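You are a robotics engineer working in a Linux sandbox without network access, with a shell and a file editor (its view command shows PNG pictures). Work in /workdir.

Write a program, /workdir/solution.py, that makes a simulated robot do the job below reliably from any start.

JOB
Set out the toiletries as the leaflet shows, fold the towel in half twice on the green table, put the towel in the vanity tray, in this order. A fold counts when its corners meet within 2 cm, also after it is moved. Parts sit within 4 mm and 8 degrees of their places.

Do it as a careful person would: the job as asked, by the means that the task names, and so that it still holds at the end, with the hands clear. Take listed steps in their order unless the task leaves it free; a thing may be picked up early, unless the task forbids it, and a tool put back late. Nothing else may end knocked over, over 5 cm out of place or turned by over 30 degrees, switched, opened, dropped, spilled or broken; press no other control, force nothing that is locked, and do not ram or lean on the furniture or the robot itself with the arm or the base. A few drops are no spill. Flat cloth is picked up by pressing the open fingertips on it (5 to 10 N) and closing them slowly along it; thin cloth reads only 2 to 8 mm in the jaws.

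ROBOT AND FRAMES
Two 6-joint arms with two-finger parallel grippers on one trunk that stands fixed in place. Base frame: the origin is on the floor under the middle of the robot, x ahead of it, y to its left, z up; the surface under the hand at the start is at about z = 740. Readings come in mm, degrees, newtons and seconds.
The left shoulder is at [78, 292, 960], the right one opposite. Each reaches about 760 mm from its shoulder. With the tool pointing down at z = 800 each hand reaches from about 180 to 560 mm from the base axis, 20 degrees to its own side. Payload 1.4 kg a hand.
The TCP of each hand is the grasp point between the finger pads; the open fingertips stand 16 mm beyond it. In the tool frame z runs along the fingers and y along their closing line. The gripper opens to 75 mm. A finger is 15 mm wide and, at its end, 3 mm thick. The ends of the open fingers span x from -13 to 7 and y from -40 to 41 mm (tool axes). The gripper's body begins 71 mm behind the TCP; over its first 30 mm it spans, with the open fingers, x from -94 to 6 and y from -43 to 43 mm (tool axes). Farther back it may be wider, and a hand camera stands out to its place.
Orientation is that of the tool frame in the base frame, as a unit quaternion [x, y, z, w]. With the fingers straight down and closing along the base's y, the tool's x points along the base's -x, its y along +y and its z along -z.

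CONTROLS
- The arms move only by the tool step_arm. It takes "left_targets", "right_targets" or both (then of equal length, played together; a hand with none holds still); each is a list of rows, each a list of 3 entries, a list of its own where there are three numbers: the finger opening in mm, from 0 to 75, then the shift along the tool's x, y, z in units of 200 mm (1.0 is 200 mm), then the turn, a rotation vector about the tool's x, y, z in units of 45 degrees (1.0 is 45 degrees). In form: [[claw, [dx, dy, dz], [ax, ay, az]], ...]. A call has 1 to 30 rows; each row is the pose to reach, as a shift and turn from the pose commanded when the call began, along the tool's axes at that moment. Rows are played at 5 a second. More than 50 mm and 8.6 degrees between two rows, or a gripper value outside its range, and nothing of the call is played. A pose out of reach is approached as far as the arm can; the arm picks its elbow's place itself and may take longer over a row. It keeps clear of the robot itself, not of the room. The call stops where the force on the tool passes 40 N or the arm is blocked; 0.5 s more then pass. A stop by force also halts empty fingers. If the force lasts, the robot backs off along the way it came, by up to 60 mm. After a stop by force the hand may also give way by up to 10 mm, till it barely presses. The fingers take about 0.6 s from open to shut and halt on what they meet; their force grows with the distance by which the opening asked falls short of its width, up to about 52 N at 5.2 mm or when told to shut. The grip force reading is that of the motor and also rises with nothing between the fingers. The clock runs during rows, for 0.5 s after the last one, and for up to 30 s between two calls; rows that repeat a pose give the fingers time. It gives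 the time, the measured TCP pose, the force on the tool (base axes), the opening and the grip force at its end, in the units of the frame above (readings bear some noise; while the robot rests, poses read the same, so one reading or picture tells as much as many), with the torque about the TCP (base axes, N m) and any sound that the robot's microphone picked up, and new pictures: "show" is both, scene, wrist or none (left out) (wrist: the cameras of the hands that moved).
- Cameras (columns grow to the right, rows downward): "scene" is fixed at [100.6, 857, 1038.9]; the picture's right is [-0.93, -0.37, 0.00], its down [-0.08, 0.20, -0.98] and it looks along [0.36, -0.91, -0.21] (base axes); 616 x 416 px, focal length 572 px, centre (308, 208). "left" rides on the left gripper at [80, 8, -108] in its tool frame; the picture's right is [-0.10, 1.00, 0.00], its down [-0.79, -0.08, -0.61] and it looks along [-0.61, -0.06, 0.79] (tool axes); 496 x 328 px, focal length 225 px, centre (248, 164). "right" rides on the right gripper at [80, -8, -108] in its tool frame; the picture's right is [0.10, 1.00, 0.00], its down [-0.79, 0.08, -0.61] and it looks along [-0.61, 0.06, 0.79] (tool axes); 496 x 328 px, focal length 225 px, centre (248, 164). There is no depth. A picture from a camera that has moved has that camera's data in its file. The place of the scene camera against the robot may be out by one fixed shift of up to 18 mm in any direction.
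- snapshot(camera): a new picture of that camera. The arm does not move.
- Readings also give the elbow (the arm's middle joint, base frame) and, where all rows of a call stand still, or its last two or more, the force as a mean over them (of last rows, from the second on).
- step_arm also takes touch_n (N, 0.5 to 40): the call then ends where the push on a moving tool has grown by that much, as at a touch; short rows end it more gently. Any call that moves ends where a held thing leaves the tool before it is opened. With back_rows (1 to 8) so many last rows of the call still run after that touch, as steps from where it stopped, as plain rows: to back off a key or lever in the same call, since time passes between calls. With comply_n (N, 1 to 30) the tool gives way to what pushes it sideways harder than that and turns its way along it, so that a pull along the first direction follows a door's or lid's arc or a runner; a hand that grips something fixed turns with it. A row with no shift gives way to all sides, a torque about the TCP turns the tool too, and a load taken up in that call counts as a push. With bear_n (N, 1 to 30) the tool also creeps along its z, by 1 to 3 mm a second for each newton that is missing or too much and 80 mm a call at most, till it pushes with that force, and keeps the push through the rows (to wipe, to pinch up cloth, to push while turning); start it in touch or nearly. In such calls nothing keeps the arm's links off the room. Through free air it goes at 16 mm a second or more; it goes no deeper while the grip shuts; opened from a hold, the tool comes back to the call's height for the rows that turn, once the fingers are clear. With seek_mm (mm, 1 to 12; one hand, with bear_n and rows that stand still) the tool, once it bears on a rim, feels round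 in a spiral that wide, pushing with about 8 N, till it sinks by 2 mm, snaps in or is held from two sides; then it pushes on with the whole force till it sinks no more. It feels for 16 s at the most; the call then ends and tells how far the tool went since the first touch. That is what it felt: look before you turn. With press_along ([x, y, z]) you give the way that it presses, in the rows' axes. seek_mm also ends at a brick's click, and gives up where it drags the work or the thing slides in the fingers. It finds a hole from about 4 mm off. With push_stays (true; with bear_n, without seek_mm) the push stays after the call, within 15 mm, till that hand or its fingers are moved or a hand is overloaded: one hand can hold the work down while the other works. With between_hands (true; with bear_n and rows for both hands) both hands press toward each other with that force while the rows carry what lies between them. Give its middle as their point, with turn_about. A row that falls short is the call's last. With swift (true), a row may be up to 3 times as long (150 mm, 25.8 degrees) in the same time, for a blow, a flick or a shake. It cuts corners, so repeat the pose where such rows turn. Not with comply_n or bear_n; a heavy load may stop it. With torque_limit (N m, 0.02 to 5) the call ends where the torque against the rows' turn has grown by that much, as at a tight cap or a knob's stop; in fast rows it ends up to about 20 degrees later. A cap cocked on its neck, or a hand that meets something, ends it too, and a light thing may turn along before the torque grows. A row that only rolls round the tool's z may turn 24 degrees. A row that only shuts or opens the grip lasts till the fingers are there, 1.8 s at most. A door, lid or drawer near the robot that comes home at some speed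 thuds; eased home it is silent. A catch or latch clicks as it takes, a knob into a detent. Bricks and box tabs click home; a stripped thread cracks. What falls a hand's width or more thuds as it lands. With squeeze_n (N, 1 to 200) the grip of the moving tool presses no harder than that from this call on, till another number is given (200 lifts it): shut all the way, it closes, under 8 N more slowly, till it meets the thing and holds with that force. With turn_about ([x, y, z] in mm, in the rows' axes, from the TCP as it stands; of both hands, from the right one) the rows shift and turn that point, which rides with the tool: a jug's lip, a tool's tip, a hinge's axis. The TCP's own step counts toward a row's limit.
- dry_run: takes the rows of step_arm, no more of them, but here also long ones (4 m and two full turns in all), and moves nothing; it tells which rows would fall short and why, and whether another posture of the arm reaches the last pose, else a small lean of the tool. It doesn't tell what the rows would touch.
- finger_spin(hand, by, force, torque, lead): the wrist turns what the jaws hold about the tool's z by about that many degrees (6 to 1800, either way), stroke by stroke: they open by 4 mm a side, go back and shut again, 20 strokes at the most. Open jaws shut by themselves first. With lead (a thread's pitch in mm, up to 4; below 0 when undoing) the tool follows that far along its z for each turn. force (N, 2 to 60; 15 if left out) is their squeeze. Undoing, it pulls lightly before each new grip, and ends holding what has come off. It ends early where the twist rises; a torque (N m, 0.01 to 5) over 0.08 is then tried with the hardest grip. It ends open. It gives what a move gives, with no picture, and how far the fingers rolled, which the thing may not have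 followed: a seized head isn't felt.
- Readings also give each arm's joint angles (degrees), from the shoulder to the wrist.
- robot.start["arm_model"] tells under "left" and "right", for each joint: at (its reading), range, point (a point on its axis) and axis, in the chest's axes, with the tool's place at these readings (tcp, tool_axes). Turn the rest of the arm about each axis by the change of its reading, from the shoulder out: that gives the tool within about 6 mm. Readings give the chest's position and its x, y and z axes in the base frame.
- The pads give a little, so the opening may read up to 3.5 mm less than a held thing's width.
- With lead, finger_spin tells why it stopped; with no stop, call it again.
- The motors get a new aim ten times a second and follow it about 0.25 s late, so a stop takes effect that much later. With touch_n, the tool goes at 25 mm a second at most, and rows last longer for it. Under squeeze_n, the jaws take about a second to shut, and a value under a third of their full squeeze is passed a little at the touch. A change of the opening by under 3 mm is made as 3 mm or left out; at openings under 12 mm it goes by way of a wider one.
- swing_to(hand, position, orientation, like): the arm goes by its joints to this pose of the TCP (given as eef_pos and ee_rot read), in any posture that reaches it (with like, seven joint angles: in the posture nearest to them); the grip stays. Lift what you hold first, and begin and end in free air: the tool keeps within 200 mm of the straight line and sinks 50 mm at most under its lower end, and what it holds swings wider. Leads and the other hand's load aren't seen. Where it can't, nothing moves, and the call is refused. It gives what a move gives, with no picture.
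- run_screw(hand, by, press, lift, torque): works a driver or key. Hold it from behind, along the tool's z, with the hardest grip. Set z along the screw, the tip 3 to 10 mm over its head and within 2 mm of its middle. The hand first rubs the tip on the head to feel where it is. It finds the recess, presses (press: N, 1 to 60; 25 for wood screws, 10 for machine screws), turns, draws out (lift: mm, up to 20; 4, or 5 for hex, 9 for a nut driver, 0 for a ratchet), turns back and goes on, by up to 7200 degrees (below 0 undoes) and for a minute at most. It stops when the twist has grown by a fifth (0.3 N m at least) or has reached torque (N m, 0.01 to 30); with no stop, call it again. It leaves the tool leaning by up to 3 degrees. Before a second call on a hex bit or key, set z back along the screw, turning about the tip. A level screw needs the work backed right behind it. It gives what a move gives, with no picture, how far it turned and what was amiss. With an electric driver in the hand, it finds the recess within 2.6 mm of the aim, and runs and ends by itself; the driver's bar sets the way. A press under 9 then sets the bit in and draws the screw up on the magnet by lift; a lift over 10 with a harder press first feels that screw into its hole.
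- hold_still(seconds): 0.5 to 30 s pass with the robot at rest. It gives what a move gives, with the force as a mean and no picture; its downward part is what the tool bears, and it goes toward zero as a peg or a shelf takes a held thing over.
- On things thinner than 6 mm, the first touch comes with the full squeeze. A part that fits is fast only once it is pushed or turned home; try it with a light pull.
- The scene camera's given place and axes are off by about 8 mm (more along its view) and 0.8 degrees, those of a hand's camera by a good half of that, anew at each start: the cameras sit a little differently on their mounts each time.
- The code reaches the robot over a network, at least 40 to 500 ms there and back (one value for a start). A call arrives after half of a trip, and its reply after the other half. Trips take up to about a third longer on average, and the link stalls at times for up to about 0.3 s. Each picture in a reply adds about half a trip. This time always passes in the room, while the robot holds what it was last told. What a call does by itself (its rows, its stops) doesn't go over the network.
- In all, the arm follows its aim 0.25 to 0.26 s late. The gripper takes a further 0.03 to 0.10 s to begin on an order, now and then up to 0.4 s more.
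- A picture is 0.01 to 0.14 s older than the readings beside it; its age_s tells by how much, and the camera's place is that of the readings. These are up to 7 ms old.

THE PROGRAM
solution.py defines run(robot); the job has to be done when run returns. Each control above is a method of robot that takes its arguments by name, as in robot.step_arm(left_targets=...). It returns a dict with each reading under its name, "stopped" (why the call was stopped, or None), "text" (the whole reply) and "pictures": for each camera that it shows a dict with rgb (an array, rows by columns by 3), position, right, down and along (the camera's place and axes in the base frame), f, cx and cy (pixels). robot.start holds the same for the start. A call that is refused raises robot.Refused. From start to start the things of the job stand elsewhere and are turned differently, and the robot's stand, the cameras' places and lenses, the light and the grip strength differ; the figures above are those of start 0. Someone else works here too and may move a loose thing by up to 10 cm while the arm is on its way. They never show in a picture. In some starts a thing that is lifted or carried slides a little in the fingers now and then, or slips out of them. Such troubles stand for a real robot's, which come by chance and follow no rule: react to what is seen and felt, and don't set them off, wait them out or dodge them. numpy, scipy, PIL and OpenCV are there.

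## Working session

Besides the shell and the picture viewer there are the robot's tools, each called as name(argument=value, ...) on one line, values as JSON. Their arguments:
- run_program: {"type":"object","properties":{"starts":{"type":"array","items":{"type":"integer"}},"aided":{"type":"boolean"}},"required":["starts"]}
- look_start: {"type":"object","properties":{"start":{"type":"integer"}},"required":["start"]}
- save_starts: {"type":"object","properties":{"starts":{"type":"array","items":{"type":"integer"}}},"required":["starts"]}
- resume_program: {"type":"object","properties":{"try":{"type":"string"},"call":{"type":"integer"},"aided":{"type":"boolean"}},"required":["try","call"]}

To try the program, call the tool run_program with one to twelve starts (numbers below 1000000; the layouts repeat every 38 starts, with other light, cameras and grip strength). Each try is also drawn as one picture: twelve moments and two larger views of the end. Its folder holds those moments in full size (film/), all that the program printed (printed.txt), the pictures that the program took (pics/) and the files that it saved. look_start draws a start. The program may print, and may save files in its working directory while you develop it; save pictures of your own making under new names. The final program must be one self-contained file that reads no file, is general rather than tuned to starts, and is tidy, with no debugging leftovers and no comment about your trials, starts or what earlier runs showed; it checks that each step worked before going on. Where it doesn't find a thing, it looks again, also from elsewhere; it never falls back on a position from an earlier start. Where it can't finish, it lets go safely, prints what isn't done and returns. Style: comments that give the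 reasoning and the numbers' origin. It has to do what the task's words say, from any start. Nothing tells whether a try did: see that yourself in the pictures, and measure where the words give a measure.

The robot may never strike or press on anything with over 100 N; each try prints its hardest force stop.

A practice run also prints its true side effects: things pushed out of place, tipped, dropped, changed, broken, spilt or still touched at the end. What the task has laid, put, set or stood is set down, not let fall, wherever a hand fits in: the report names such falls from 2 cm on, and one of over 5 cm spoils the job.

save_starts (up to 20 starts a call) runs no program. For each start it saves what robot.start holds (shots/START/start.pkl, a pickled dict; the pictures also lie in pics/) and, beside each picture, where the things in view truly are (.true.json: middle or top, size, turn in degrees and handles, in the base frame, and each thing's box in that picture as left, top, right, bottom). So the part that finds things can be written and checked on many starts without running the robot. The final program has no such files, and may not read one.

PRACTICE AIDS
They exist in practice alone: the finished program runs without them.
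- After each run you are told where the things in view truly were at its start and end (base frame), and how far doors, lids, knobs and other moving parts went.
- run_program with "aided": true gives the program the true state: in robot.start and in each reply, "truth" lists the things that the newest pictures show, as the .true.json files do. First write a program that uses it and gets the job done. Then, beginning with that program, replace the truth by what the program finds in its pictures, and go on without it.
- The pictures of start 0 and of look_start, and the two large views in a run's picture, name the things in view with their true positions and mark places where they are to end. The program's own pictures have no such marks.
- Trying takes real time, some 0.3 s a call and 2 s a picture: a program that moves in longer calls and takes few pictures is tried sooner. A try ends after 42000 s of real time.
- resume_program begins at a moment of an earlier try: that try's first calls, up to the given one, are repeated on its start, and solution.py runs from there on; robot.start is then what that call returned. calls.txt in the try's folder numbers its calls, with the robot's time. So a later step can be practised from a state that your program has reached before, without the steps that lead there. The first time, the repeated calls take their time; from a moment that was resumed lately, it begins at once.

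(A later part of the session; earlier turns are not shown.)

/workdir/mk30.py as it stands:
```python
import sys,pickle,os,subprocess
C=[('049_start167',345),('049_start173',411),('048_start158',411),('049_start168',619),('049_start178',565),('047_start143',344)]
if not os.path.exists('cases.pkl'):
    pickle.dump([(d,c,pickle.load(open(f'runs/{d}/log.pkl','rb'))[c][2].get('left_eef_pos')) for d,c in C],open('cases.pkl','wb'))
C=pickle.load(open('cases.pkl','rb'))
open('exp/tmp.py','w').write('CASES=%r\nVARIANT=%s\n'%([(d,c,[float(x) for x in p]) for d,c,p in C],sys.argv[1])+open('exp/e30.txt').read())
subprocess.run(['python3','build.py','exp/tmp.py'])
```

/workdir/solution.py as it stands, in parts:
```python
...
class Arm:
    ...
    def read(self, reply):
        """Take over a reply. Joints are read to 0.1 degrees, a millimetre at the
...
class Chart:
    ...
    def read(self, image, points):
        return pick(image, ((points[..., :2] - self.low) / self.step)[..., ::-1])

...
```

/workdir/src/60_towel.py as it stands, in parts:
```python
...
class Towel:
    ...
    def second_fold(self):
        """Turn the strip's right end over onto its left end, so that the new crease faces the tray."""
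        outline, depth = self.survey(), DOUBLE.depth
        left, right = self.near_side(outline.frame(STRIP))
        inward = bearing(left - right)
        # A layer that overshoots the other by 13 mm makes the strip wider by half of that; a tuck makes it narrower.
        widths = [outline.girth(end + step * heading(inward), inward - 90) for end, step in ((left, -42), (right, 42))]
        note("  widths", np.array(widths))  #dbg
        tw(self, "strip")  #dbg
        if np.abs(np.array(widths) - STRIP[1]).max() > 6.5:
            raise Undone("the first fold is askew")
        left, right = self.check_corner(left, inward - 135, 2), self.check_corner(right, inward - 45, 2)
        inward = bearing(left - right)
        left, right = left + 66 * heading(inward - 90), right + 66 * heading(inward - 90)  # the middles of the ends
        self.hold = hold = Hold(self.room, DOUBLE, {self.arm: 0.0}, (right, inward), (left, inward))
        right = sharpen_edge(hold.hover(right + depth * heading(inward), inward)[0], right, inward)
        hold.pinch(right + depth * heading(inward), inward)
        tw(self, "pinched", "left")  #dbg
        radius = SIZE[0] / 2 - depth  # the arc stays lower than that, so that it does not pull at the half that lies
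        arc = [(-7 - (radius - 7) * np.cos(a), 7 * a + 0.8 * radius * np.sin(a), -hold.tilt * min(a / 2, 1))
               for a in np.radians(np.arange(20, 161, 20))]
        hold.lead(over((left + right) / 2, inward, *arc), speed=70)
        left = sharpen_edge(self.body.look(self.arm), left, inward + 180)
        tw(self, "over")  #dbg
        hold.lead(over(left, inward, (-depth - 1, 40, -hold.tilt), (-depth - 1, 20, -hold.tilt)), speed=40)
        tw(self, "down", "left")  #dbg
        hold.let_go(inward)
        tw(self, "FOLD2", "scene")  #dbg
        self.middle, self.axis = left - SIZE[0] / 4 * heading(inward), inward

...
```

```bash
cd /workdir && sed -n 205,445p src/60_towel.py; cat src/70_run.py
```

```text
        for _ in range(4):
            try:  # without a push from the side, the soft arm would let the inner finger slide by 8 mm first
                self.body.track({arm: (arm.solve(p + felt[arm] * UP - gaps[:, None] / 2 * across, R, arm.q)[0], gaps)
                                 for arm, (p, R, _) in poses.items()}, press=5.5, way=0.35 * across - UP)
                break
            except Slipped:  # the cloth gives way between the pads as it rises: go on from there
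                opening = max(arm.opening for arm in poses)
                gaps = np.r_[opening, opening, gaps[gaps < opening], 0]
        for arm, (p, _, pitch) in poses.items():  # an arm that reaches far is truly lower than it reads
            self.sags[arm], self.pitches[arm] = arm.pose()[0][2] - p[2] + height, pitch
            note("  pinch", arm.name, (arm.pose()[0] - p) @ turn(inward * UP), "gap", arm.opening, arm.force, "pitch", pitch, "felt", felt[arm])  #dbg
        self.check()

    def check(self):
        if min(arm.opening for arm in self.places) < 1.2:
            raise Slipped("the towel is not in the fingers")

    def lead(self, stations, speed=100.0):
        """Go through (point, inward) or (point, inward, tilt)."""
        self.body.move_all({arm: [self.pose(arm, *station)[:2] for station in stations] for arm in self.places}, speed)
        for arm in self.places: note("  led", arm.name, (arm.pose()[0] - self.pose(arm, *stations[-1])[0]) @ turn(stations[-1][1] * UP), np.array(self.info), "gap", arm.opening)  #dbg
        self.check()

    def let_go(self, outward, share=1.0):
        """Open toward the side on which the edge is to fall, or by a share of that where there is little room, and rise."""
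        poses, way, self.places = {arm: arm.pose() for arm in self.places}, share * heading(outward), {}
        self.body.move_all({arm: [(p + 4 * UP + 12 * way, R, 24), (p + 22 * UP + 25 * way, R, 24 + 20 * share)]
                            for arm, (p, R) in poses.items()}, speed=25)
        self.body.move_all({arm: [(p + 85 * UP + 25 * way, R)] for arm, (p, R) in poses.items()})


class Towel:
    """Spreads the towel, folds it and brings it into the tray. It lies to the left of the tray, so the left arm does
    what takes one hand."""

    def __init__(self, room):
        self.room, self.body, self.arm = room, room.body, room.body.left
        hidden = (room.bare > 10) & (room.seen > 1) & (room.green <= 0.2 * room.seen)
        self.middle = at(room.chart.cells.reshape(-1, 2)[room.chart.depth(hidden).argmax()], TABLE_Z)
        self.creased, self.hold, self.site = False, None, None
        self.axis = None  # once it is folded twice, the bearing from the second crease to the open end

    def put_away(self):
        """Take the steps in turn. Each begins with a look at what the one before has left."""
        steps = [self.first_fold, self.second_fold, self.check_packet, self.stow]
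        done = tries = refolds = 0
        while done < len(steps):
            try:
                steps[done]()
                done, tries = done + 1, 0
            except Failure as failure:
                note("FAILED", done, failure)  #dbg
                self.set_down()
                tries += 1
                if isinstance(failure, Undone) or (tries > 3 and done in (1, 2)):
                    done, tries, refolds = 0, 0, refolds + 1
                if refolds > 4 or tries > 9:
                    raise

    def survey(self, distance=430, in_tray=False):
        """Take pictures until each part of the towel's surroundings shows in two of them."""
        arm = self.room.nearer_arm(self.middle) if in_tray else self.arm
        self.room.make_way(arm)
        if arm.gap:
            self.body.grip(arm, 0)
        views = [self.room.look_at(arm, self.middle, distance) or self.body.look(arm)]
        while True:
            outline = Outline(self.room, views, self.middle, in_tray)
            spots = (outline.rim + 25 * outline.normals)[::8]
            lack = np.maximum(2 - sum(view.sample(view.free, spots) > 0.9 for view in views), 0)
            if len(views) > 5 or (lack.max() < 2 and lack.mean() < 0.2):
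                break
            views.append(self.room.look_over(views[0], spots, lack ** 2))
        if self.room.tray_astray(views):
            self.room.look_at_tray()
            self.room.make_way(arm)
            outline = Outline(self.room, views, self.middle, in_tray)
        self.middle = outline.middle
        shot(self.room, outline)  #dbg
        return outline

    def draw_back(self):
        """Draw the heap away from the toiletries, in case it covers one."""
        start = at(self.survey().middle, TABLE_Z + 3)
        ends = start + 130 * heading(self.room.tray.yaw + np.array([90, 65, 115, 40]))
        self.slide(np.linspace(start, ends[self.within_reach(ends).argmax()], 3))

    def choose_site(self):
        """Where both hands fold best: the middle of the folded towel's open edge, and the bearing across it."""
        tray = self.room.tray
        x, y, yaw = grid(np.arange(-235, 40, 10), np.arange(300, 640, 10), np.arange(-50, 31, 5)).reshape(-1, 3).T
        places = tray.to_room(at(np.c_[x, y], TABLE_Z))
        strip = at(np.array([[0, 1], [0, -1], [1, -1], [1, 1]]) * SIZE[::-1] / 2, 0.0)
        corners = places[:, None] + strip @ turn(np.outer(-yaw, UP))
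        spine = np.linspace(corners[:, 1:3].mean(1), corners[:, ::3].mean(1), 5)  # the way of the second fold
        cost = (20 * self.off_table(corners, np.array([55, 55, 25, 25, 55, 55, 55, 25]))
                + strain(self.body.left, corners, 280, 450).sum(1) + strain(self.body.left, spine, 290, 900).sum(0)
                + strain(self.body.right, corners[:, 1:3], 280, np.array([440, 520])).sum(1))
        for i in np.argsort(cost)[:300:3]:
            site = places[i], yaw[i]
            if Hold(self.room, SHEET, self.span(SIZE[0], 15), site).reaches(over(*site, (-10, 11), (0, HANG + 45), (170, 115))):
                note("site", *site, tray.to_own(site[0]), cost[i], cost.min())  #dbg
                return site
        raise Failure("there is no room on the table to fold the towel")

    def off_table(self, corners, margin):
        marks = np.concatenate([corners, (corners + np.roll(corners, 1, -2)) / 2], -2)
        return (np.maximum(margin - self.room.chart.read(self.room.bare, marks), 0) ** 2 / 80).sum(-1)

    def awkwardness(self, corners):
        """For the two long sides of rectangles: how hard it is for both hands to take them by their ends."""
        left, right = corners[..., ::2, :], corners[..., 1::2, :]
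        askew = wrap(bearing(left - right) - 90 - self.site[1])
        return strain(self.body.left, left, 250, 470) + strain(self.body.right, right, 250, 530) + askew ** 2 / 200

    def misplacement(self, corners, care, shunned):
        """How badly rectangles lie: off the bare table or, as far as that is of concern yet, so that no long side
        but a shunned one is handy."""
        awkward = np.where(shunned, np.inf, self.awkwardness(corners)).min(-1)
        return self.off_table(corners, 30) / 2 + 6 * care * (np.sqrt(9 + awkward) - 3)

    def best_stroke(self, outline, corners, tired, *concern):
        """The straight stroke (worth, from, to) that promises to open most of what the outline lacks of its frame,
        and to leave the towel well placed. It tries other directions than the tired ones."""
        ways, middle = heading(np.arange(0, 360, 15.0)), outline.middle
        lack = np.maximum((corners @ ways.T).max(0) - (outline.rim @ ways.T).max(0) - 6, 0)
        ends = (outline.rim @ ways.T).argmax(0)
        sharp = ndimage.maximum_filter1d(outline.bends, 5, mode="wrap")[ends] > 75
        inner = outline.points[outline.chart.depth(outline.mask)[outline.mask] > 20]
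        inner = inner[self.within_reach(inner)]
        ahead, aside = (inner - middle) @ ways.T, (inner - middle) @ np.cross(ways, UP).T
        which = np.tile(np.repeat(np.arange(len(ways)), 5), 2)
        start = inner[np.repeat(np.r_[ahead.argmax(0), (ahead - np.abs(aside)).argmax(0)], 5)]
        way = heading(bearing(start - middle) + np.tile([-50, -25, 0, 25, 50], 2 * len(ways)))
        pushed = np.maximum((outline.rim @ way.T).max(0) - (start * way).sum(1) - 50, 0)
        centre, turned, unrolled, risk = np.tile(middle, (len(start), 1)), np.zeros(len(start)), 0.0, 0.0
        best = (-np.inf, None, None)
        for length in np.arange(20, 341, 20.0):
            # A sheet dragged at one point turns as a body would whose radius of gyration is 130 mm.
            lever = start + (length - 10) * way - centre
            spin = np.cross(lever, 20 * way) / (130 ** 2 + norm(lever)[:, None] ** 2)
            shift = 20 * way - np.cross(spin, lever)
            centre, turned = centre + shift, turned + np.degrees(spin[:, 2])
            # What is tucked under at the trailing side sticks to the table and unrolls at half the speed.
            outward = heading(bearing(ways) + turned[:, None])
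            moves = shift[:, None] + np.cross(spin[:, None], 180 * outward)
            back = -(moves * outward).sum(2)
            unrolled = unrolled + back / 2 * (back > 0.8 * norm(moves))
            gain = np.minimum(lack, np.maximum(unrolled - 15, 0)).sum(1) / 4
            gain += np.minimum(lack[which], length / 2) * np.where(sharp[which], 1.0, 0.2) * (pushed < 20)
            gain *= np.prod([1 - 0.7 * np.maximum(way @ old, 0) ** 8 for old in tired] or [1], 0)
            after = centre[:, None] + (np.r_[corners, outline.rim[::6]] - middle) @ turn(-turned[:, None] * UP)
            # A part that gets over the table's edge pulls the rest after it, and the forecast worsens with the length.
            risk = risk + np.maximum(20 + 0.15 * length - self.room.chart.read(self.room.table, after[:, 4:]).min(1), 0)
            worth = gain - self.misplacement(after[:, :4], *concern) - risk - 0.2 * pushed - 0.02 * length
            worth[~self.within_reach(start + length * way)] = -np.inf
            i = worth.argmax()
            if worth[i] > best[0]:
                best = worth[i], start[i], start[i] + length * way[i]
                why = gain[i], self.misplacement(corners, *concern), self.misplacement(after[:, :4], *concern)[i], risk[i], pushed[i], turned[i], length  #dbg
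        note("stroke", np.array(why), "lack", lack.max())  #dbg
        return best[0] + self.misplacement(corners, *concern), best[1], best[2]

    def within_reach(self, points):
        radius = norm((points - self.arm.base)[..., :2])
        return (radius > 210) & (radius < 630) & (self.room.chart.read(self.room.bare, points) > 30)

    def near_side(self, corners):
        """The left and right end of a rectangle's handier long side."""
        return corners.reshape(2, 2, 3)[self.awkwardness(corners).argmin()]

    def spread(self):
        """Stroke the towel until it lies flat with a long side in reach, and return that side's ends. Where strokes
        lead nowhere, lift it and lay it down anew. Tucks at the far side do no harm: they fall out when it hangs."""
        tired, widest, plucks = [], 0.0, 0
        for count in range(40):
            outline = self.survey()
            corners = outline.frame(SIZE)
            for a, b in zip(corners, np.roll(corners, 1, 0)): mark(a, (255, 255, 255), to=b)  #dbg
            sides = corners.reshape(2, 2, 3)
            plain = np.array([outline.plain_part(ends) for ends in sides])
            # Two hands need 220 mm between them.
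            usable = (norm(plain[:, 0] - plain[:, 1]) > 220 + 2 * HEM) & (outline.cover > 0.65)
            if outline.cover > widest + 0.03:
                tired, widest = [], outline.cover
            stalled = len(tired) > 2 and usable.any()
            shunned = stalled & ~usable
            side = np.where(shunned, np.inf, self.awkwardness(corners)).argmin()
            flat = norm(sides[side][:, None] - outline.rim).min(1).max() < 12 and outline.cover > 0.93
            note("misses", norm(sides[:, :, None] - outline.rim).min(2), "plain", norm(plain[:, 0] - plain[:, 1]), side, "tired", len(tired))  #dbg
            care = 2.0 if stalled else 1.0 if flat else 0.5 ** len(tired)
            worth, start, end = self.best_stroke(outline, corners, tired[-3:], care, shunned)
            if flat and worth < care * (5 + count) and self.can_take(sides[side]):
                note("SPREAD", sides[side])  #dbg
                return sides[side]
            try:
                if stalled and not flat and self.can_shake(plain[side]):
                    widest = 0.0
                    self.shake_out(plain[side])
                elif len(tired) > (11 if stalled else 5) or (self.creased and outline.cover < 0.6):
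                    widest, plucks, self.creased = 0.0, plucks + 1, False
                    self.pluck(outline, plucks - 1)
                else:
                    mark(start, (0, 255, 255), "%.0f" % worth, to=end)  #dbg
                    tired, self.middle = tired + [unit(end - start)], corners.mean(0) + 0.7 * (end - start)
                    self.slide(at(np.linspace(start, end, 3), TABLE_Z + 3))
            except Failure as failure:  #dbg
                note("spread:", failure); self.set_down()  #dbg
            except Failure:
                self.set_down()
        raise Undone("the towel could not be spread out")

    def slide(self, points, turned=0.0, gap=26.0):
        """Lay the fingertips lightly on the cloth and take it along through these points, turning it so far."""
        arm, pitch, turns = self.arm, np.arange(0, 76, 4), np.linspace(-turned / 2, turned / 2, len(points))
        for off in (0, 15, -15, 30, -30, 50, -50):
            poses = []
            for point, yaw in zip(points, bearing(points.mean(0) - arm.base) + off + turns):
                R = tool(yaw, pitch)
                best = self.room.best_pose(arm, point - R @ PINCH, R, pitch, gap, margin=6.0, elbow=36)
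                poses += [] if best is None else [(point - R[best] @ PINCH, R[best])]
            if len(poses) == len(points):
                break
        else:
            raise Failure("a part of the towel is out of reach")
        p, R = poses[0]
        self.room.travel(arm, p + 90 * UP, R)
        self.body.move(arm, (p + 60 * UP, R, gap), (p, R), speed=90)
        self.body.move(arm, *poses[1:], speed=90, press=2.0)
        note("  slid", arm.pose()[0] - poses[-1][0], arm.force)  #dbg
        p, R = arm.pose()
        self.body.move(arm, (at(p, TABLE_Z + 120), R))

    def span(self, length, shift=0.0):
        """The hands' places for a hold near both ends of an edge."""
        return {self.body.left: shift + length / 2 - HEM, self.body.right: shift - length / 2 + HEM}

    def two_handed(self, ends, grip=None):
        return Hold(self.room, grip or SHEET, self.span(norm(ends[0] - ends[1])), line(*ends), self.site)

    def can_take(self, ends):
# ---------------------------------------------------------------- the job

def run(robot):
    body, to_do = Body(robot), ["set out the toiletries", "fold the towel twice and put it in the tray"]
    keep(body=body)  #dbg
    try:
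        tray, views = calibrate(body)
        room = Room(body, tray, views)
        towel = Towel(room)
        keep(tray=tray, room=room, towel=towel)  #dbg
        toiletries = Toiletries(room, views, towel)
        toiletries.set_out()
        note("SETOUT")  #dbg
        del to_do[0]
        towel.put_away()
        to_do = ["make sure that the toiletries are still in their wells"]
        toiletries.set_out(toiletries.take_stock(toiletries.items))
        to_do = ["draw the hands back"]
        room.park(*body.arms)
        note("DONE")  #dbg
    except (Failure, robot.Refused) as failure:
        note(_tb.format_exc())  #dbg
        print("Stopped, since %s. Not done: %s." % (failure, "; ".join(to_do)))
        with suppress(Failure, robot.Refused):  # each step puts down what it holds when it fails
            for arm in body.arms:
                body.grip(arm, min(arm.opening + 20, OPEN))
            body.lift_hands()
```

```bash
cd /workdir && cat exp/e30.txt; cat build.py; cat src/dev.py; for d in 049_start167:345 049_start173:411 048_start158:411 049_start168:619 049_start178:565 047_start143:344; do n=${d#*:}; echo $d; grep -E "^ *($((n-2))|$((n-1))|$n|$((n+1)))[ :.]" runs/${d%:*}/calls.txt | cut -c1-100; done
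```

```text
def run(robot):
    global DOUBLE
    p0 = np.array(robot.start['left_eef_pos'])
    for d, call, pos in CASES:
        if norm(p0 - pos) < 0.5: break
    self = T = setup(robot, d, call)
    T.site = T.choose_site()
    for arm in self.body.arms: self.body.grip(arm, arm.gap)
    T.middle = mine(self.room.tray, truth('towel')['centre'])
    DOUBLE = Grip(*VARIANT)
    T.second_fold()
    for l in _NOTES:
        if 'pinch' in l or 'FOLD2' in l or 'down' in l: print(l)
"""build.py [exp file] | build.py final"""
import sys,glob
arg=sys.argv[1] if len(sys.argv)>1 else None
src=''.join(open(f).read() for f in sorted(glob.glob('/workdir/src/[0-9]*.py')))
if arg=='final':
    src=''.join(l for l in src.splitlines(True) if not l.rstrip().endswith('#dbg')).rstrip()+'\n'
else:
    if arg: src+=open(arg).read()
    src+=open('/workdir/src/dev.py').read()
compile(src,'solution.py','exec')
open('/workdir/solution.py','w').write(src)

# ======== development only
import pickle as _pickle, time as _time, traceback as _tb, zlib as _zlib
_LOG = []; _NOTES = []; _T = {}
def note(*a):
    s = ' '.join(np.array2string(x, precision=1 if np.abs(x).max(initial=0) > 30 else 2, suppress_small=True, max_line_width=400).replace('\n', '') if isinstance(x, np.ndarray) else ('%.2f' % x if isinstance(x, (float, np.floating)) else str(x)) for x in a)
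    _NOTES.append('[%d] %s' % (len(_LOG) - 1, s))
def truth(name):
    return _T.get(name)
def _keep(r):
    r = dict(r)
    for t in r.get('truth') or []:
        _T[t['name'] + ('_top' if 'top' in t else '')] = t
    r['pictures'] = {k: dict(v, rgb=cv2.imencode('.png', v['rgb'])[1]) for k, v in r.get('pictures', {}).items()}
    return r
class _Logged:
    def __init__(s, robot):
        s._r = robot; s.start = robot.start; s.Refused = robot.Refused; _LOG.append(('start', {}, _keep(robot.start)))
    def __getattr__(s, n):
        def f(**k):
            _snap()
            try: r = getattr(s._r, n)(**k)
            except s.Refused as e:
                _LOG.append((n, k, str(e))); note('REFUSED', n, str(e)); raise
            _LOG.append((n, k, _keep(r)))
            extra = [x + ': ' + str(r[x]) for x in r if not x.startswith(('left_', 'right_', 'chest', 'left joints', 'right joints')) and x not in ('stopped', 'text', 'time_s', 'truth', 'pictures', 'taken')]
            if extra: note('   >>', n, *extra)
            return r
        return f
_run = run
def run(robot):
    t = _time.time(); c = _time.process_time()
    try: _run(_Logged(robot))
    except Exception:
        note(_tb.format_exc()); print(_tb.format_exc()[-300:])
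    note('real', _time.time() - t, 'cpu', _time.process_time() - c)
    _dump_state(); _pickle.dump(_LOG, open('log.pkl', 'wb')); open('notes.txt', 'w').write('\n'.join(_NOTES) + '\n')

def _unpack(r):
    return dict(r, pictures={k: dict(v, rgb=cv2.imdecode(v['rgb'], 1)) for k, v in r['pictures'].items()})
class _Replay:
    class Refused(Exception): pass
    def __init__(s, d): s.L = _pickle.load(open('/workdir/runs/%s/log.pkl' % d, 'rb')); s.i = 0; s.start = _unpack(s.L[0][2])
    def __getattr__(s, n):
        def f(**k):
            s.i += 1; assert s.L[s.i][0] == n
            if isinstance(s.L[s.i][2], str): raise s.Refused(s.L[s.i][2])
            _LOG.append(s.L[s.i]); _keep(dict(s.L[s.i][2], pictures={}))
            return _unpack(s.L[s.i][2])
        return f
def mine(tray, p):
    """true base coordinates -> the program's frame"""
    t = truth('vanity tray_top')
    return tray.to_room((np.array(p) - at(t['top'], 0)) @ turn((t['yaw'] + 90) * UP) + [0, 34, 0])
_KEPT = {}; _SNAPS = {}
def keep(**k): _KEPT.update(k)
def _snap():
    import copy
    if 'body' in _KEPT: _SNAPS[len(_LOG) - 1] = [copy.deepcopy(a.__dict__) for a in _KEPT['body'].arms]
def _dump_state():
    _snap()
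    _pickle.dump((_SNAPS, {k: (type(v).__name__, {a: b for a, b in v.__dict__.items() if isinstance(b, (np.ndarray, float, int, str, bool, np.floating))}) for k, v in _KEPT.items() if k != 'body'}), open('state.pkl', 'wb'))
def resume(robot, d, call):
    """body and kept objects as they were after that call of that try"""
    snaps, objs = _pickle.load(open('/workdir/runs/%s/state.pkl' % d, 'rb'))
    L = _pickle.load(open('/workdir/runs/%s/log.pkl' % d, 'rb'))
    del _LOG[:]; _T.clear()
    for e in L[:call + 1]:
        _LOG.append(e if len(_LOG) == 0 or isinstance(e[2], str) else (e[0], e[1], dict(e[2], pictures={})))
        if not isinstance(e[2], str): _keep(dict(e[2], pictures={}))
    body = Body.__new__(Body); body.robot = robot; body.arms = []
    for s in snaps[call]:
        a = Arm.__new__(Arm); a.__dict__.update(s); a.read(robot.start); body.arms.append(a)
    body.left, body.right = body.arms
    out = {}
    for k, (c, s) in objs.items():
        o = globals()[c].__new__(globals()[c]); o.__dict__.update(s); out[k] = o
    keep(body=body, **out)
    return body, out
def ortho(views, cells, z=745.):
    ims = []
    for v in views:
        m = v.project(at(cells, z)).astype(np.float32)
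        ims.append(cv2.remap(v.rgb * v.free[..., None], m, None, cv2.INTER_LINEAR))
    ims = np.array(ims); w = (ims[..., 1:2] > 5) * ims[..., 1:2] ** 2
    return (ims * w).sum(0) / (w.sum(0) + 1e-6)
def corners_true(tray):
    t = truth('towel')
    return mine(tray, t['own_corners']) if t and truth('vanity tray_top') else np.zeros((0, 3))
_SHOTS = []
def shot(room, o):
    """picture of the work area in the tray's frame, 2 mm a pixel"""
    cells = room.tray.to_room(at(grid(np.arange(300, -300, -2.), np.arange(880, -100, -2.)), 745.))
    im = np.clip(ortho(o.views, cells) * [0.83, 1, 0.85], 0, 255).astype(np.uint8)
    cs = cv2.findContours((o.chart.read(o.mask, cells) > .5).astype(np.uint8), cv2.RETR_LIST, cv2.CHAIN_APPROX_NONE)[0]
    for c in cs: im[c[::4, 0, 1], c[::4, 0, 0]] = (0, 0, 255)
    _SHOTS.append([len(_LOG) - 1, im, room.tray])
    C = corners_true(room.tray)
    for i, c in enumerate(C): mark(c, (255, 0, 0), '%d:%d' % (i, c[2] - 740))
    cv2.putText(im, '%d %.2f' % (len(_LOG) - 1, o.cover), (4, 14), 0, 0.5, (255, 255, 0))
    note('shot', len(o.views), 'cover', o.cover, C.round(), truth('towel') and truth('towel')['lies_open'])
    _save_shot()
def _px(p):
    o = _SHOTS[-1][2].to_own(at(p, 0.)); return (int(round((880 - o[1]) / 2)), int(round((300 - o[0]) / 2)))
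def _save_shot(): cv2.imwrite('shot%04d.png' % _SHOTS[-1][0], _SHOTS[-1][1][..., ::-1])
def mark(p, colour=(255, 255, 0), text='', to=None):
    if not _SHOTS: return
    im = _SHOTS[-1][1]; cv2.circle(im, _px(p), 2, colour, -1)
    if to is not None: cv2.line(im, _px(p), _px(to), colour, 1)
    if text: cv2.putText(im, text, (_px(p)[0] + 3, _px(p)[1] - 3), 0, 0.35, colour)
    _save_shot()
def prepare(robot):
    body = Body(robot); keep(body=body)
    tray, views = calibrate(body)
    room = Room(body, tray, views); keep(tray=tray, room=room)
    room.park(body.right)
    return room
def resume_room(robot, d, call):
    body, K = resume(robot, d, call); room = K['room']; room.body = body; room.tray = K['tray']; room.things = {}
    for (kind, name), seat in zip([(Bottle, "lotion"), (Bottle, "mouthwash"), (Bottle, "bath gel"), (Carton, "dental kit"), (Soap, "soap")], SEATS):
        room.things[name] = kind(name, seat).balls(room.tray.to_room(seat), room.tray.axes)
    room.chart = Chart([-400, -850], [1300, 1300], 5.0)
    return room
def st(room, tag, *cams):
    for c in cams or ('scene',): room.body.robot.snapshot(camera=c)
    L = room.body.left; t = truth('towel')
    note(tag, corners_true(room.tray).round(), t['lies_open'], t['top_z'], 'gap', L.opening, 'tips', L.pose()[0] + L.pose()[1] @ PINCH)
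    return corners_true(room.tray)
_NAMES = {'lotion': 'lotion bottle', 'mouthwash': 'mouthwash bottle', 'bath gel': 'bath gel bottle', 'dental kit': 'dental kit', 'soap': 'wrapped soap'}
def off_truth(tray, item, foot, axes):
    """centre minus true centre, yaw minus true yaw, true tilt"""
    t = truth(_NAMES[item.name])
    if not t or not truth('vanity tray_top'): return np.zeros(0)
    return np.r_[foot + item.height / 2 * axes[:, 2] - mine(tray, t['centre']), 0 if item.round else wrap(bearing(axes[:, 1]) - t['yaw'], 180), t['tilt']].round(1)

def tw(T, tag, *cams):
    """true corners in the site's frame; a packet's corners against its first, in its own axes"""
    for c in cams: T.body.robot.snapshot(camera=c)
    C = corners_true(T.room.tray)
    if not len(C): return note(tag)
    own = lambda p: (p - T.site[0]) @ turn(T.site[1] * UP)
    tips = [own(a.pose()[0] + a.pose()[1] @ PINCH).round().astype(int).tolist() for a in T.body.arms if a.gap == 0 and a.opening > 0.5]
    D = norm((C[:, None] - C)[..., :2])[np.triu_indices(4, 1)]
    P = own(C)
    if D.max() < 80: P[1:] -= P[0]; D = D[[D.argmax()]]
    note(tag, str(P.round().astype(int).tolist()).replace(' ', ''), 'tips' * bool(tips), str(tips or '').replace(' ', ''), 'D', D[D < 80].round().astype(int).tolist())
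def setup(robot, d, call):
    room = resume_room(robot, d, call)
    T = Towel(room); keep(towel=T)
    return T
def pk(T, tag, *cams):
    """packet: centre, axis bearing, corners against the lowest in its own axes"""
    for c in cams: T.body.robot.snapshot(camera=c)
    t = truth('towel'); tray = T.room.tray
    if not t or not truth('vanity tray_top'): return note(tag)
    C, Q, M = corners_true(tray), mine(tray, t['corners']), mine(tray, t['centre'])
    i = norm((Q - C.mean(0))[:, :2]).argmin(); Q = np.roll(Q, -i, 0)
    a, b = Q[0] - Q[1] + Q[3] - Q[2], Q[0] - Q[3] + Q[1] - Q[2]
    if norm(a) < norm(b): a, b = b, a
    P = (C - C[0]) @ turn(bearing(a) * UP)
    note(tag, 'mid', tray.to_own(M)[:2].round(), 'axis %d %d' % (bearing(a), bearing(b)), 'size %d %d' % (norm(a) / 2, norm(b) / 2), 'top', t['top_z'], 'z0 %d' % (C[0, 2] - 740), str(P[1:].round().astype(int).tolist()).replace(' ', ''), 'D %d' % norm((C[:, None] - C)[..., :2]).max())
    return M, bearing(a)
049_start167:345
343 510.4 s step_arm
344 511.5 s hold_still
345 511.5 s snapshot
346 513.3 s step_arm
049_start173:411
409 705.5 s step_arm
410 706.7 s hold_still
411 706.9 s snapshot
412 708.9 s step_arm
048_start158:411
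409 728.7 s step_arm
410 730.0 s hold_still
411 730.3 s snapshot
412 732.4 s step_arm
049_start168:619
617 975.2 s step_arm
618 976.3 s hold_still
619 976.4 s snapshot
620 978.2 s step_arm
049_start178:565
563 999.7 s step_arm
564 1000.8 s hold_still
565 1000.9 s snapshot
566 1002.8 s step_arm
047_start143:344
342 637.5 s step_arm
343 638.9 s hold_still
344 639.3 s snapshot
345 641.5 s step_arm
```

```bash
cd /workdir && sed -i "s/^C=\[.*/C=[('049_start167',344),('049_start173',410),('048_start158',410),('049_start168',618),('049_start178',564),('047_start143',343)]/" mk30.py && rm cases.pkl && sed -i 's/(-depth - 1, 40, -hold.tilt), (-depth - 1, 20, -hold.tilt)/(-depth - 3.5, 40, -hold.tilt), (-depth - 3.5, 20, -hold.tilt)/' src/60_towel.py && python3 mk30.py "(24,44,2,0)" && grep -n "CASES=" solution.py | cut -c1-400; for d in 049_start167 049_start173 048_start158 049_start168 049_start178 047_start143; do grep -E "FOLD1|FOLD2" runs/$d/notes.txt | head -2; done
```

```text
2261:CASES=[('049_start167', 344, [365.0, 12.8, 830.6]), ('049_start173', 410, [372.3, 48.5, 830.7]), ('048_start158', 410, [368.2, 9.6, 828.8]), ('049_start168', 618, [258.9, 20.1, 833.7]), ('049_start178', 564, [273.5, 35.9, 834.5]), ('047_start143', 343, [362.4, 17.3, 821.4])]
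[326] FOLD1 [[2,193,3],[9,-204,3],[6,-193,8],[3,202,14]]   D [9, 11]
[363] FOLD2 [[1,193,3],[-6,-7,18],[3,10,13],[2,8,7]]   D [19]
[395] FOLD1 [[-11,206,3],[-7,-188,3],[-6,-179,9],[-8,211,14]]   D [6, 9]
[429] FOLD2 [[-11,203,3],[-12,-5,18],[0,14,12],[3,3,6]]   D [22]
[392] FOLD1 [[-3,192,3],[11,-200,3],[7,-192,8],[-2,196,7]]   D [4, 9]
[429] FOLD2 [[-3,191,3],[-8,-2,21],[3,21,12],[2,5,5]]   D [25]
[600] FOLD1 [[-5,193,3],[-2,-201,3],[-5,-189,10],[-4,199,6]]   D [6, 12]
[637] FOLD2 [[-4,193,3],[3,4,18],[9,20,12],[1,6,4]]   D [22]
[546] FOLD1 [[-10,199,8],[-16,-193,3],[-19,-180,9],[-10,211,15]]   D [12, 13]
[583] FOLD2 [[-10,200,4],[3,12,17],[4,22,9],[-1,12,5]]   D [23]
[325] FOLD1 [[-2,204,8],[-5,-189,3],[-8,-181,10],[-1,210,14]]   D [6, 9]
[362] FOLD2 [[-2,205,5],[0,-4,21],[3,9,11],[1,6,6]]   D [13]
```

resume_program(try="049_start167", call=344, aided=true)

```text
start 167: the program ran to its end; ended at 572 s after 36 calls; force stops 0; side effects: none; picture: runs/054_start167/film.png
truly, at the start (base frame, mm): lotion bottle middle [565.0, 114.0, 779.0], turned 4.0 degrees; mouthwash bottle middle [372.0, -79.0, 779.0], turned -161.0 degrees; bath gel bottle middle [460.0, -393.0, 779.0], turned -28.0 degrees; dental kit middle [347.0, -332.0, 785.0], turned -27.0 degrees; wrapped soap middle [381.0, -211.0, 750.0], turned -54.0 degrees; towel middle [590.0, 283.0, 762.0], its own corners [[591.0, 318.0, 743.0], [655.0, 212.0, 744.0], [584.0, 178.0, 767.0], [499.0, 371.0, 743.0]], 27% lying open; green table top [680.0, 120.0, 740.0], turned -90.0 degrees; vanity tray top [570.0, -141.0, 746.0], turned -90.0 degrees; vanity tray middle [570.0, -175.0, 752.0], turned -90.0 degrees
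truly, at the end (base frame, mm): lotion bottle middle [680.0, -278.0, 787.0], turned -38.0 degrees; mouthwash bottle middle [630.0, -278.0, 787.0], turned 159.0 degrees; bath gel bottle middle [579.0, -279.0, 787.0], turned -18.0 degrees; dental kit middle [531.0, -279.0, 793.0], turned -90.0 degrees; wrapped soap middle [469.0, -279.0, 768.0], turned -66.0 degrees; towel middle [443.0, 330.0, 752.0], its own corners [[376.0, 417.0, 743.0], [380.0, 421.0, 762.0], [379.0, 432.0, 755.0], [378.0, 425.0, 749.0]], 27% lying open; green table top [680.0, 120.0, 740.0], turned -90.0 degrees; vanity tray top [570.0, -141.0, 746.0], turned -90.0 degrees; vanity tray middle [570.0, -175.0, 752.0], turned -90.0 degrees
[370]   pinch left [-0.55 -0.16 -1.92] gap 4.20 [ 3.1 -3.4  4.2] pitch 15 felt 0.80
[371] pinched [[1,191,3],[17,-205,11],[11,-197,14],[3,199,14]] tips [[72,-177,5]] D [8, 10]
[377] down [[0,192,3],[21,-21,54],[10,3,40],[3,7,12]] tips [[68,176,26]] D [33]
[380] FOLD2 [[0,192,3],[4,4,19],[3,15,12],[2,8,6]]   D [15]
```

resume_program(try="049_start173", call=410, aided=true)

```text
start 173: the program ran to its end; ended at 768 s after 33 calls; force stops 0; side effects: none; picture: runs/055_start173/film.png
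truly, at the start (base frame, mm): lotion bottle middle [396.0, -180.0, 779.0], turned -53.0 degrees; mouthwash bottle middle [417.0, 122.0, 779.0], turned -24.0 degrees; bath gel bottle middle [454.0, 18.0, 779.0], turned 48.0 degrees; dental kit middle [509.0, -386.0, 785.0], turned -48.0 degrees; wrapped soap middle [368.0, -276.0, 750.0], turned -147.0 degrees; towel middle [524.0, 220.0, 762.0], its own corners [[530.0, 251.0, 743.0], [578.0, 137.0, 744.0], [502.0, 116.0, 774.0], [445.0, 323.0, 743.0]], 28% lying open; green table top [680.0, 120.0, 740.0], turned -90.0 degrees; vanity tray top [570.0, -141.0, 746.0], turned -90.0 degrees; vanity tray middle [570.0, -175.0, 752.0], turned -90.0 degrees
truly, at the end (base frame, mm): lotion bottle middle [680.0, -278.0, 787.0], turned -80.0 degrees; mouthwash bottle middle [629.0, -278.0, 787.0], turned -73.0 degrees; bath gel bottle middle [581.0, -279.0, 787.0], turned 15.0 degrees; dental kit middle [531.0, -279.0, 793.0], turned -90.0 degrees; wrapped soap middle [470.0, -279.0, 768.0], turned -142.0 degrees; towel middle [428.0, 343.0, 752.0], its own corners [[363.0, 430.0, 743.0], [353.0, 428.0, 761.0], [358.0, 444.0, 754.0], [366.0, 433.0, 748.0]], 28% lying open; green table top [680.0, 120.0, 740.0], turned -90.0 degrees; vanity tray top [570.0, -141.0, 746.0], turned -90.0 degrees; vanity tray middle [570.0, -175.0, 752.0], turned -90.0 degrees
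[433]   pinch left [-0.9  -2.18 -2.36] gap 4.20 [ 3.4 -4.   6. ] pitch 10 felt 0.49
[434] pinched [[-11,205,3],[7,-191,11],[-2,-182,16],[-7,209,13]] tips [[63,-165,5]] D [6, 13]
[440] down [[-11,205,3],[30,-49,56],[0,3,37],[4,3,9]] tips [[58,187,23]] D [60]
[443] FOLD2 [[-11,205,3],[-10,-2,18],[-5,14,11],[3,3,5]]   D [17]
```

resume_program(try="048_start158", call=410, aided=true)

```text
start 158: the program ran to its end; ended at 766 s after 21 calls; force stops 0; side effects: none; picture: runs/056_start158/film.png
truly, at the start (base frame, mm): lotion bottle middle [419.0, 54.0, 779.0], turned 118.0 degrees; mouthwash bottle middle [395.0, -52.0, 779.0], turned 39.0 degrees; bath gel bottle middle [389.0, -157.0, 779.0], turned 139.0 degrees; dental kit middle [361.0, -311.0, 785.0], turned 155.0 degrees; wrapped soap middle [481.0, -402.0, 750.0], turned -109.0 degrees; towel middle [566.0, 309.0, 762.0], its own corners [[571.0, 336.0, 743.0], [628.0, 226.0, 743.0], [555.0, 202.0, 773.0], [486.0, 399.0, 743.0]], 28% lying open; green table top [680.0, 120.0, 740.0], turned -90.0 degrees; vanity tray top [570.0, -141.0, 746.0], turned -90.0 degrees; vanity tray middle [570.0, -175.0, 752.0], turned -90.0 degrees
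truly, at the end (base frame, mm): lotion bottle middle [679.0, -278.0, 787.0], turned 72.0 degrees; mouthwash bottle middle [630.0, -278.0, 787.0], turned -2.0 degrees; bath gel bottle middle [581.0, -278.0, 787.0], turned 113.0 degrees; dental kit middle [530.0, -278.0, 793.0], turned 91.0 degrees; wrapped soap middle [469.0, -278.0, 768.0], turned -97.0 degrees; towel middle [443.0, 226.0, 746.0], its own corners [[373.0, 417.0, 743.0], [385.0, 25.0, 743.0], [381.0, 33.0, 748.0], [374.0, 421.0, 747.0]], 52% lying open; green table top [680.0, 120.0, 740.0], turned -90.0 degrees; vanity tray top [570.0, -141.0, 746.0], turned -90.0 degrees; vanity tray middle [570.0, -175.0, 752.0], turned -90.0 degrees; leaflet middle [857.0, -110.0, 873.0], turned -81.0 degrees
                   ~~~~~~~~~~~^^
  File "solution.py", line 1805, in survey
    self.room.look_at_tray()
    ~~~~~~~~~~~~~~~~~~~~~~^^
  File "solution.py", line 878, in look_at_tray
    guess.filled = tray.filled
                   ^^^^^^^^^^^
AttributeError: 'Tray' object has no attribute 'filled'
```

resume_program(try="049_start168", call=618, aided=true)

```text
start 168: the program ran to its end; ended at 1039 s after 36 calls; force stops 0; side effects: none; picture: runs/057_start168/film.png
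truly, at the start (base frame, mm): lotion bottle middle [335.0, 105.0, 779.0], turned 105.0 degrees; mouthwash bottle middle [391.0, 128.0, 779.0], turned -112.0 degrees; bath gel bottle middle [267.0, -137.0, 779.0], turned -45.0 degrees; dental kit middle [266.0, -340.0, 785.0], turned 44.0 degrees; wrapped soap middle [391.0, -355.0, 750.0], turned -179.0 degrees; towel middle [445.0, 325.0, 762.0], its own corners [[455.0, 360.0, 743.0], [507.0, 245.0, 744.0], [432.0, 222.0, 775.0], [371.0, 429.0, 743.0]], 28% lying open; green table top [580.0, 120.0, 740.0], turned -90.0 degrees; vanity tray top [470.0, -141.0, 746.0], turned -90.0 degrees; vanity tray middle [470.0, -175.0, 752.0], turned -90.0 degrees
truly, at the end (base frame, mm): lotion bottle middle [579.0, -278.0, 787.0], turned 52.0 degrees; mouthwash bottle middle [530.0, -279.0, 787.0], turned -165.0 degrees; bath gel bottle middle [479.0, -279.0, 787.0], turned -82.0 degrees; dental kit middle [431.0, -278.0, 793.0], turned 90.0 degrees; wrapped soap middle [370.0, -279.0, 768.0], turned -122.0 degrees; towel middle [366.0, 341.0, 752.0], its own corners [[307.0, 428.0, 743.0], [312.0, 441.0, 761.0], [315.0, 453.0, 752.0], [309.0, 436.0, 747.0]], 27% lying open; green table top [580.0, 120.0, 740.0], turned -90.0 degrees; vanity tray top [470.0, -141.0, 746.0], turned -90.0 degrees; vanity tray middle [470.0, -175.0, 752.0], turned -90.0 degrees
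[644]   pinch left [ 2.8   1.04 -1.29] gap 4.40 [ 2.  -4.9  4.8] pitch 0 felt 0.01
[645] pinched [[-5,193,3],[6,-200,11],[0,-192,16],[-4,199,6]] tips [[61,-171,6]] D [6, 10]
[651] down [[-4,193,3],[16,-31,52],[9,11,39],[0,7,3]] tips [[61,178,29]] D [42]
[654] FOLD2 [[-5,193,3],[4,13,18],[6,26,9],[1,8,4]]   D [26]
```

resume_program(try="049_start178", call=564, aided=true)

```text
start 178: the program ran to its end; ended at 1062 s after 36 calls; force stops 0; side effects: none; picture: runs/058_start178/film.png
truly, at the start (base frame, mm): lotion bottle middle [380.0, -43.0, 779.0], turned -157.0 degrees; mouthwash bottle middle [368.0, -458.0, 779.0], turned -52.0 degrees; bath gel bottle middle [427.0, 29.0, 779.0], turned 111.0 degrees; dental kit middle [266.0, -412.0, 785.0], turned 105.0 degrees; wrapped soap middle [279.0, -288.0, 750.0], turned -2.0 degrees; towel middle [427.0, 111.0, 764.0], its own corners [[442.0, 132.0, 743.0], [488.0, 38.0, 743.0], [413.0, -4.0, 799.0], [351.0, 206.0, 743.0]], 29% lying open; green table top [580.0, 20.0, 740.0], turned -90.0 degrees; vanity tray top [470.0, -241.0, 746.0], turned -90.0 degrees; vanity tray middle [470.0, -275.0, 752.0], turned -90.0 degrees
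truly, at the end (base frame, mm): lotion bottle middle [581.0, -379.0, 787.0], turned 148.0 degrees; mouthwash bottle middle [531.0, -379.0, 787.0], turned -21.0 degrees; bath gel bottle middle [481.0, -379.0, 787.0], turned 54.0 degrees; dental kit middle [429.0, -379.0, 793.0], turned 90.0 degrees; wrapped soap middle [370.0, -379.0, 768.0], turned -71.0 degrees; towel middle [369.0, 346.0, 753.0], its own corners [[312.0, 433.0, 744.0], [316.0, 444.0, 761.0], [318.0, 453.0, 755.0], [312.0, 445.0, 750.0]], 27% lying open; green table top [580.0, 20.0, 740.0], turned -90.0 degrees; vanity tray top [470.0, -241.0, 746.0], turned -90.0 degrees; vanity tray middle [470.0, -275.0, 752.0], turned -90.0 degrees
[590]   pinch left [3.85 0.63 2.33] gap 4.10 [ 2.3 -3.5  6.1] pitch 0 felt -1.16
[591] pinched [[-10,199,8],[-9,-191,11],[-18,-178,13],[-10,210,15]] tips [[46,-167,9]] D [11, 15]
[597] down [[-11,198,7],[20,-17,51],[8,9,32],[0,12,7]] tips [[58,185,30]] D [35]
[600] FOLD2 [[-11,198,4],[3,11,17],[4,20,11],[-1,12,6]]   D [21]
```

resume_program(try="047_start143", call=343, aided=true)

```text
start 143: the program ran to its end; ended at 719 s after 38 calls; force stops 0; side effects: none; picture: runs/059_start143/film.png
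truly, at the start (base frame, mm): lotion bottle middle [370.0, 47.0, 779.0], turned 150.0 degrees; mouthwash bottle middle [390.0, -257.0, 779.0], turned 131.0 degrees; bath gel bottle middle [385.0, -203.0, 779.0], turned 78.0 degrees; dental kit middle [461.0, -386.0, 785.0], turned -49.0 degrees; wrapped soap middle [557.0, -380.0, 750.0], turned -123.0 degrees; towel middle [537.0, 222.0, 762.0], its own corners [[537.0, 257.0, 743.0], [613.0, 154.0, 743.0], [539.0, 118.0, 769.0], [440.0, 296.0, 743.0]], 29% lying open; green table top [680.0, 120.0, 740.0], turned -90.0 degrees; vanity tray top [570.0, -141.0, 746.0], turned -90.0 degrees
truly, at the end (base frame, mm): lotion bottle middle [679.0, -279.0, 787.0], turned 108.0 degrees; mouthwash bottle middle [630.0, -278.0, 787.0], turned 81.0 degrees; bath gel bottle middle [580.0, -278.0, 787.0], turned 62.0 degrees; dental kit middle [531.0, -278.0, 793.0], turned -90.0 degrees; wrapped soap middle [471.0, -279.0, 768.0], turned -113.0 degrees; towel middle [439.0, 345.0, 752.0], its own corners [[374.0, 430.0, 744.0], [376.0, 438.0, 765.0], [376.0, 449.0, 754.0], [375.0, 435.0, 750.0]], 27% lying open; green table top [680.0, 120.0, 740.0], turned -90.0 degrees; vanity tray top [570.0, -141.0, 746.0], turned -90.0 degrees; vanity tray middle [570.0, -175.0, 752.0], turned -90.0 degrees
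[371]   pinch left [ 3.42  1.47 -0.96] gap 4.30 [ 3.  -3.9  4.9] pitch 5 felt 0.98
[372] pinched [[-2,204,8],[1,-190,9],[-4,-181,16],[0,209,14]] tips [[57,-164,6]] D [5, 10]
[378] down [[-2,205,7],[15,-39,46],[7,8,34],[2,5,6]] tips [[62,187,29]] D [48]
[381] FOLD2 [[-2,205,4],[2,8,21],[2,19,10],[1,5,6]]   D [19]
```

```bash
cd /workdir && grep -n "filled" src/*.py | cut -c1-170; sed -i 's/    T.site = T.choose_site()/    T.site = T.choose_site(); T.room.tray.filled = [True] * 5/' exp/e30.txt; cat >> mk30.py <<'E'
s=open('solution.py').read()
for a,b in zip(sys.argv[2::2],sys.argv[3::2]):
    assert a in s,a
    s=s.replace(a,b)
open('solution.py','w').write(s)
E
python3 mk30.py "(28,48,2,0)" "+ 66 * heading" "+ 42 * heading"
```

```text
src/30_tray.py:21:        self.filled = []  # seats that are taken
src/30_tray.py:40:def tray_edges(eye, rough, filled):
src/30_tray.py:44:    whatever lies in the shade of a filled well."""
src/30_tray.py:48:        for seat in filled:
src/30_tray.py:91:            points, sides, outer = tray_edges(camera(x)[0], reach > 10, tray.filled)
src/40_room.py:90:            guess.filled = tray.filled
src/55_setout.py:31:        self.room.tray.filled = [item.seat for item in found if self.off_seat(item) < 20]
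```

```bash
cd /workdir && sed -i 's/T.room.tray.filled = \[True\] \* 5/T.room.tray.filled = list(SEATS)/' exp/e30.txt; python3 mk30.py "(28,48,2,0)" "+ 66 * heading" "+ 42 * heading"
```

```text
(no output)
```

resume_program(try="049_start167", call=344, aided=true)

```text
start 167: the program ran to its end; ended at 571 s after 36 calls; force stops 0; side effects: none; picture: runs/060_start167/film.png
truly, at the start (base frame, mm): lotion bottle middle [565.0, 114.0, 779.0], turned 4.0 degrees; mouthwash bottle middle [372.0, -79.0, 779.0], turned -161.0 degrees; bath gel bottle middle [460.0, -393.0, 779.0], turned -28.0 degrees; dental kit middle [347.0, -332.0, 785.0], turned -27.0 degrees; wrapped soap middle [381.0, -211.0, 750.0], turned -54.0 degrees; towel middle [590.0, 283.0, 762.0], its own corners [[591.0, 318.0, 743.0], [655.0, 212.0, 744.0], [584.0, 178.0, 767.0], [499.0, 371.0, 743.0]], 27% lying open; green table top [680.0, 120.0, 740.0], turned -90.0 degrees; vanity tray top [570.0, -141.0, 746.0], turned -90.0 degrees; vanity tray middle [570.0, -175.0, 752.0], turned -90.0 degrees
truly, at the end (base frame, mm): lotion bottle middle [680.0, -278.0, 787.0], turned -38.0 degrees; mouthwash bottle middle [630.0, -278.0, 787.0], turned 159.0 degrees; bath gel bottle middle [579.0, -279.0, 787.0], turned -18.0 degrees; dental kit middle [531.0, -279.0, 793.0], turned -90.0 degrees; wrapped soap middle [469.0, -279.0, 768.0], turned -66.0 degrees; towel middle [441.0, 330.0, 752.0], its own corners [[377.0, 417.0, 743.0], [380.0, 421.0, 765.0], [377.0, 433.0, 754.0], [378.0, 426.0, 749.0]], 26% lying open; green table top [680.0, 120.0, 740.0], turned -90.0 degrees; vanity tray top [570.0, -141.0, 746.0], turned -90.0 degrees; vanity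 tray middle [570.0, -175.0, 752.0], turned -90.0 degrees
[370]   pinch left [-0.29 -0.23 -2.47] gap 4.30 [ 3.6 -4.9  4.2] pitch 5 felt -0.17
[371] pinched [[1,193,3],[22,-196,5],[8,-185,19],[3,200,14]] tips [[47,-174,5]] D [7, 18]
[377] down [[1,192,3],[11,-16,38],[8,-2,39],[2,8,11]] tips [[44,175,26]] D [26]
[380] FOLD2 [[1,192,3],[3,4,22],[0,16,11],[1,9,6]]   D [16]
```

resume_program(try="049_start173", call=410, aided=true)

```text
start 173: the program ran to its end; ended at 768 s after 33 calls; force stops 0; side effects: none; picture: runs/061_start173/film.png
truly, at the start (base frame, mm): lotion bottle middle [396.0, -180.0, 779.0], turned -53.0 degrees; mouthwash bottle middle [417.0, 122.0, 779.0], turned -24.0 degrees; bath gel bottle middle [454.0, 18.0, 779.0], turned 48.0 degrees; dental kit middle [509.0, -386.0, 785.0], turned -48.0 degrees; wrapped soap middle [368.0, -276.0, 750.0], turned -147.0 degrees; towel middle [524.0, 220.0, 762.0], its own corners [[530.0, 251.0, 743.0], [578.0, 137.0, 744.0], [502.0, 116.0, 774.0], [445.0, 323.0, 743.0]], 28% lying open; green table top [680.0, 120.0, 740.0], turned -90.0 degrees; vanity tray top [570.0, -141.0, 746.0], turned -90.0 degrees; vanity tray middle [570.0, -175.0, 752.0], turned -90.0 degrees
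truly, at the end (base frame, mm): lotion bottle middle [680.0, -278.0, 787.0], turned -80.0 degrees; mouthwash bottle middle [629.0, -278.0, 787.0], turned -73.0 degrees; bath gel bottle middle [581.0, -279.0, 787.0], turned 15.0 degrees; dental kit middle [531.0, -279.0, 793.0], turned -90.0 degrees; wrapped soap middle [470.0, -279.0, 768.0], turned -142.0 degrees; towel middle [427.0, 343.0, 752.0], its own corners [[362.0, 430.0, 743.0], [351.0, 431.0, 761.0], [357.0, 444.0, 753.0], [365.0, 434.0, 748.0]], 28% lying open; green table top [680.0, 120.0, 740.0], turned -90.0 degrees; vanity tray top [570.0, -141.0, 746.0], turned -90.0 degrees; vanity tray middle [570.0, -175.0, 752.0], turned -90.0 degrees
[433]   pinch left [-0.41 -1.03 -2.33] gap 4.80 [ 3.1 -3.7  6. ] pitch 5 felt -0.10
[434] pinched [[-11,206,3],[-1,-184,14],[3,-159,34],[-8,209,13]] tips [[38,-161,5]] D [4, 25]
[440] down [[-11,206,3],[-5,-8,37],[0,-2,40],[3,3,9]] tips [[31,186,24]] D [14]
[443] FOLD2 [[-12,205,3],[-11,1,18],[-5,14,10],[3,4,5]]   D [15]
```

resume_program(try="048_start158", call=410, aided=true)

```text
start 158: the program ran to its end; ended at 803 s after 36 calls; force stops 0; side effects: none; picture: runs/062_start158/film.png
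truly, at the start (base frame, mm): lotion bottle middle [419.0, 54.0, 779.0], turned 118.0 degrees; mouthwash bottle middle [395.0, -52.0, 779.0], turned 39.0 degrees; bath gel bottle middle [389.0, -157.0, 779.0], turned 139.0 degrees; dental kit middle [361.0, -311.0, 785.0], turned 155.0 degrees; wrapped soap middle [481.0, -402.0, 750.0], turned -109.0 degrees; towel middle [566.0, 309.0, 762.0], its own corners [[571.0, 336.0, 743.0], [628.0, 226.0, 743.0], [555.0, 202.0, 773.0], [486.0, 399.0, 743.0]], 28% lying open; green table top [680.0, 120.0, 740.0], turned -90.0 degrees; vanity tray top [570.0, -141.0, 746.0], turned -90.0 degrees; vanity tray middle [570.0, -175.0, 752.0], turned -90.0 degrees
truly, at the end (base frame, mm): lotion bottle middle [679.0, -278.0, 787.0], turned 72.0 degrees; mouthwash bottle middle [630.0, -278.0, 787.0], turned -2.0 degrees; bath gel bottle middle [581.0, -278.0, 787.0], turned 113.0 degrees; dental kit middle [530.0, -278.0, 793.0], turned 91.0 degrees; wrapped soap middle [469.0, -278.0, 768.0], turned -97.0 degrees; towel middle [438.0, 331.0, 752.0], its own corners [[373.0, 417.0, 743.0], [370.0, 416.0, 766.0], [370.0, 433.0, 755.0], [374.0, 423.0, 748.0]], 28% lying open; green table top [680.0, 120.0, 740.0], turned -90.0 degrees; vanity tray top [570.0, -141.0, 746.0], turned -90.0 degrees; vanity tray middle [570.0, -175.0, 752.0], turned -90.0 degrees
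[436]   pinch left [1.82 0.21 2.73] gap 4.40 [ 2.2 -3.5  6.2] pitch 5 felt 0.61
[437] pinched [[-3,192,3],[23,-196,13],[10,-188,18],[-2,196,7]] tips [[50,-171,10]] D [4, 15]
[443] down [[-3,193,3],[17,-38,48],[0,-4,41],[1,4,4]] tips [[39,176,30]] D [45]
[446] FOLD2 [[-3,192,3],[-3,-1,23],[-3,16,12],[1,6,5]]   D [17]
```

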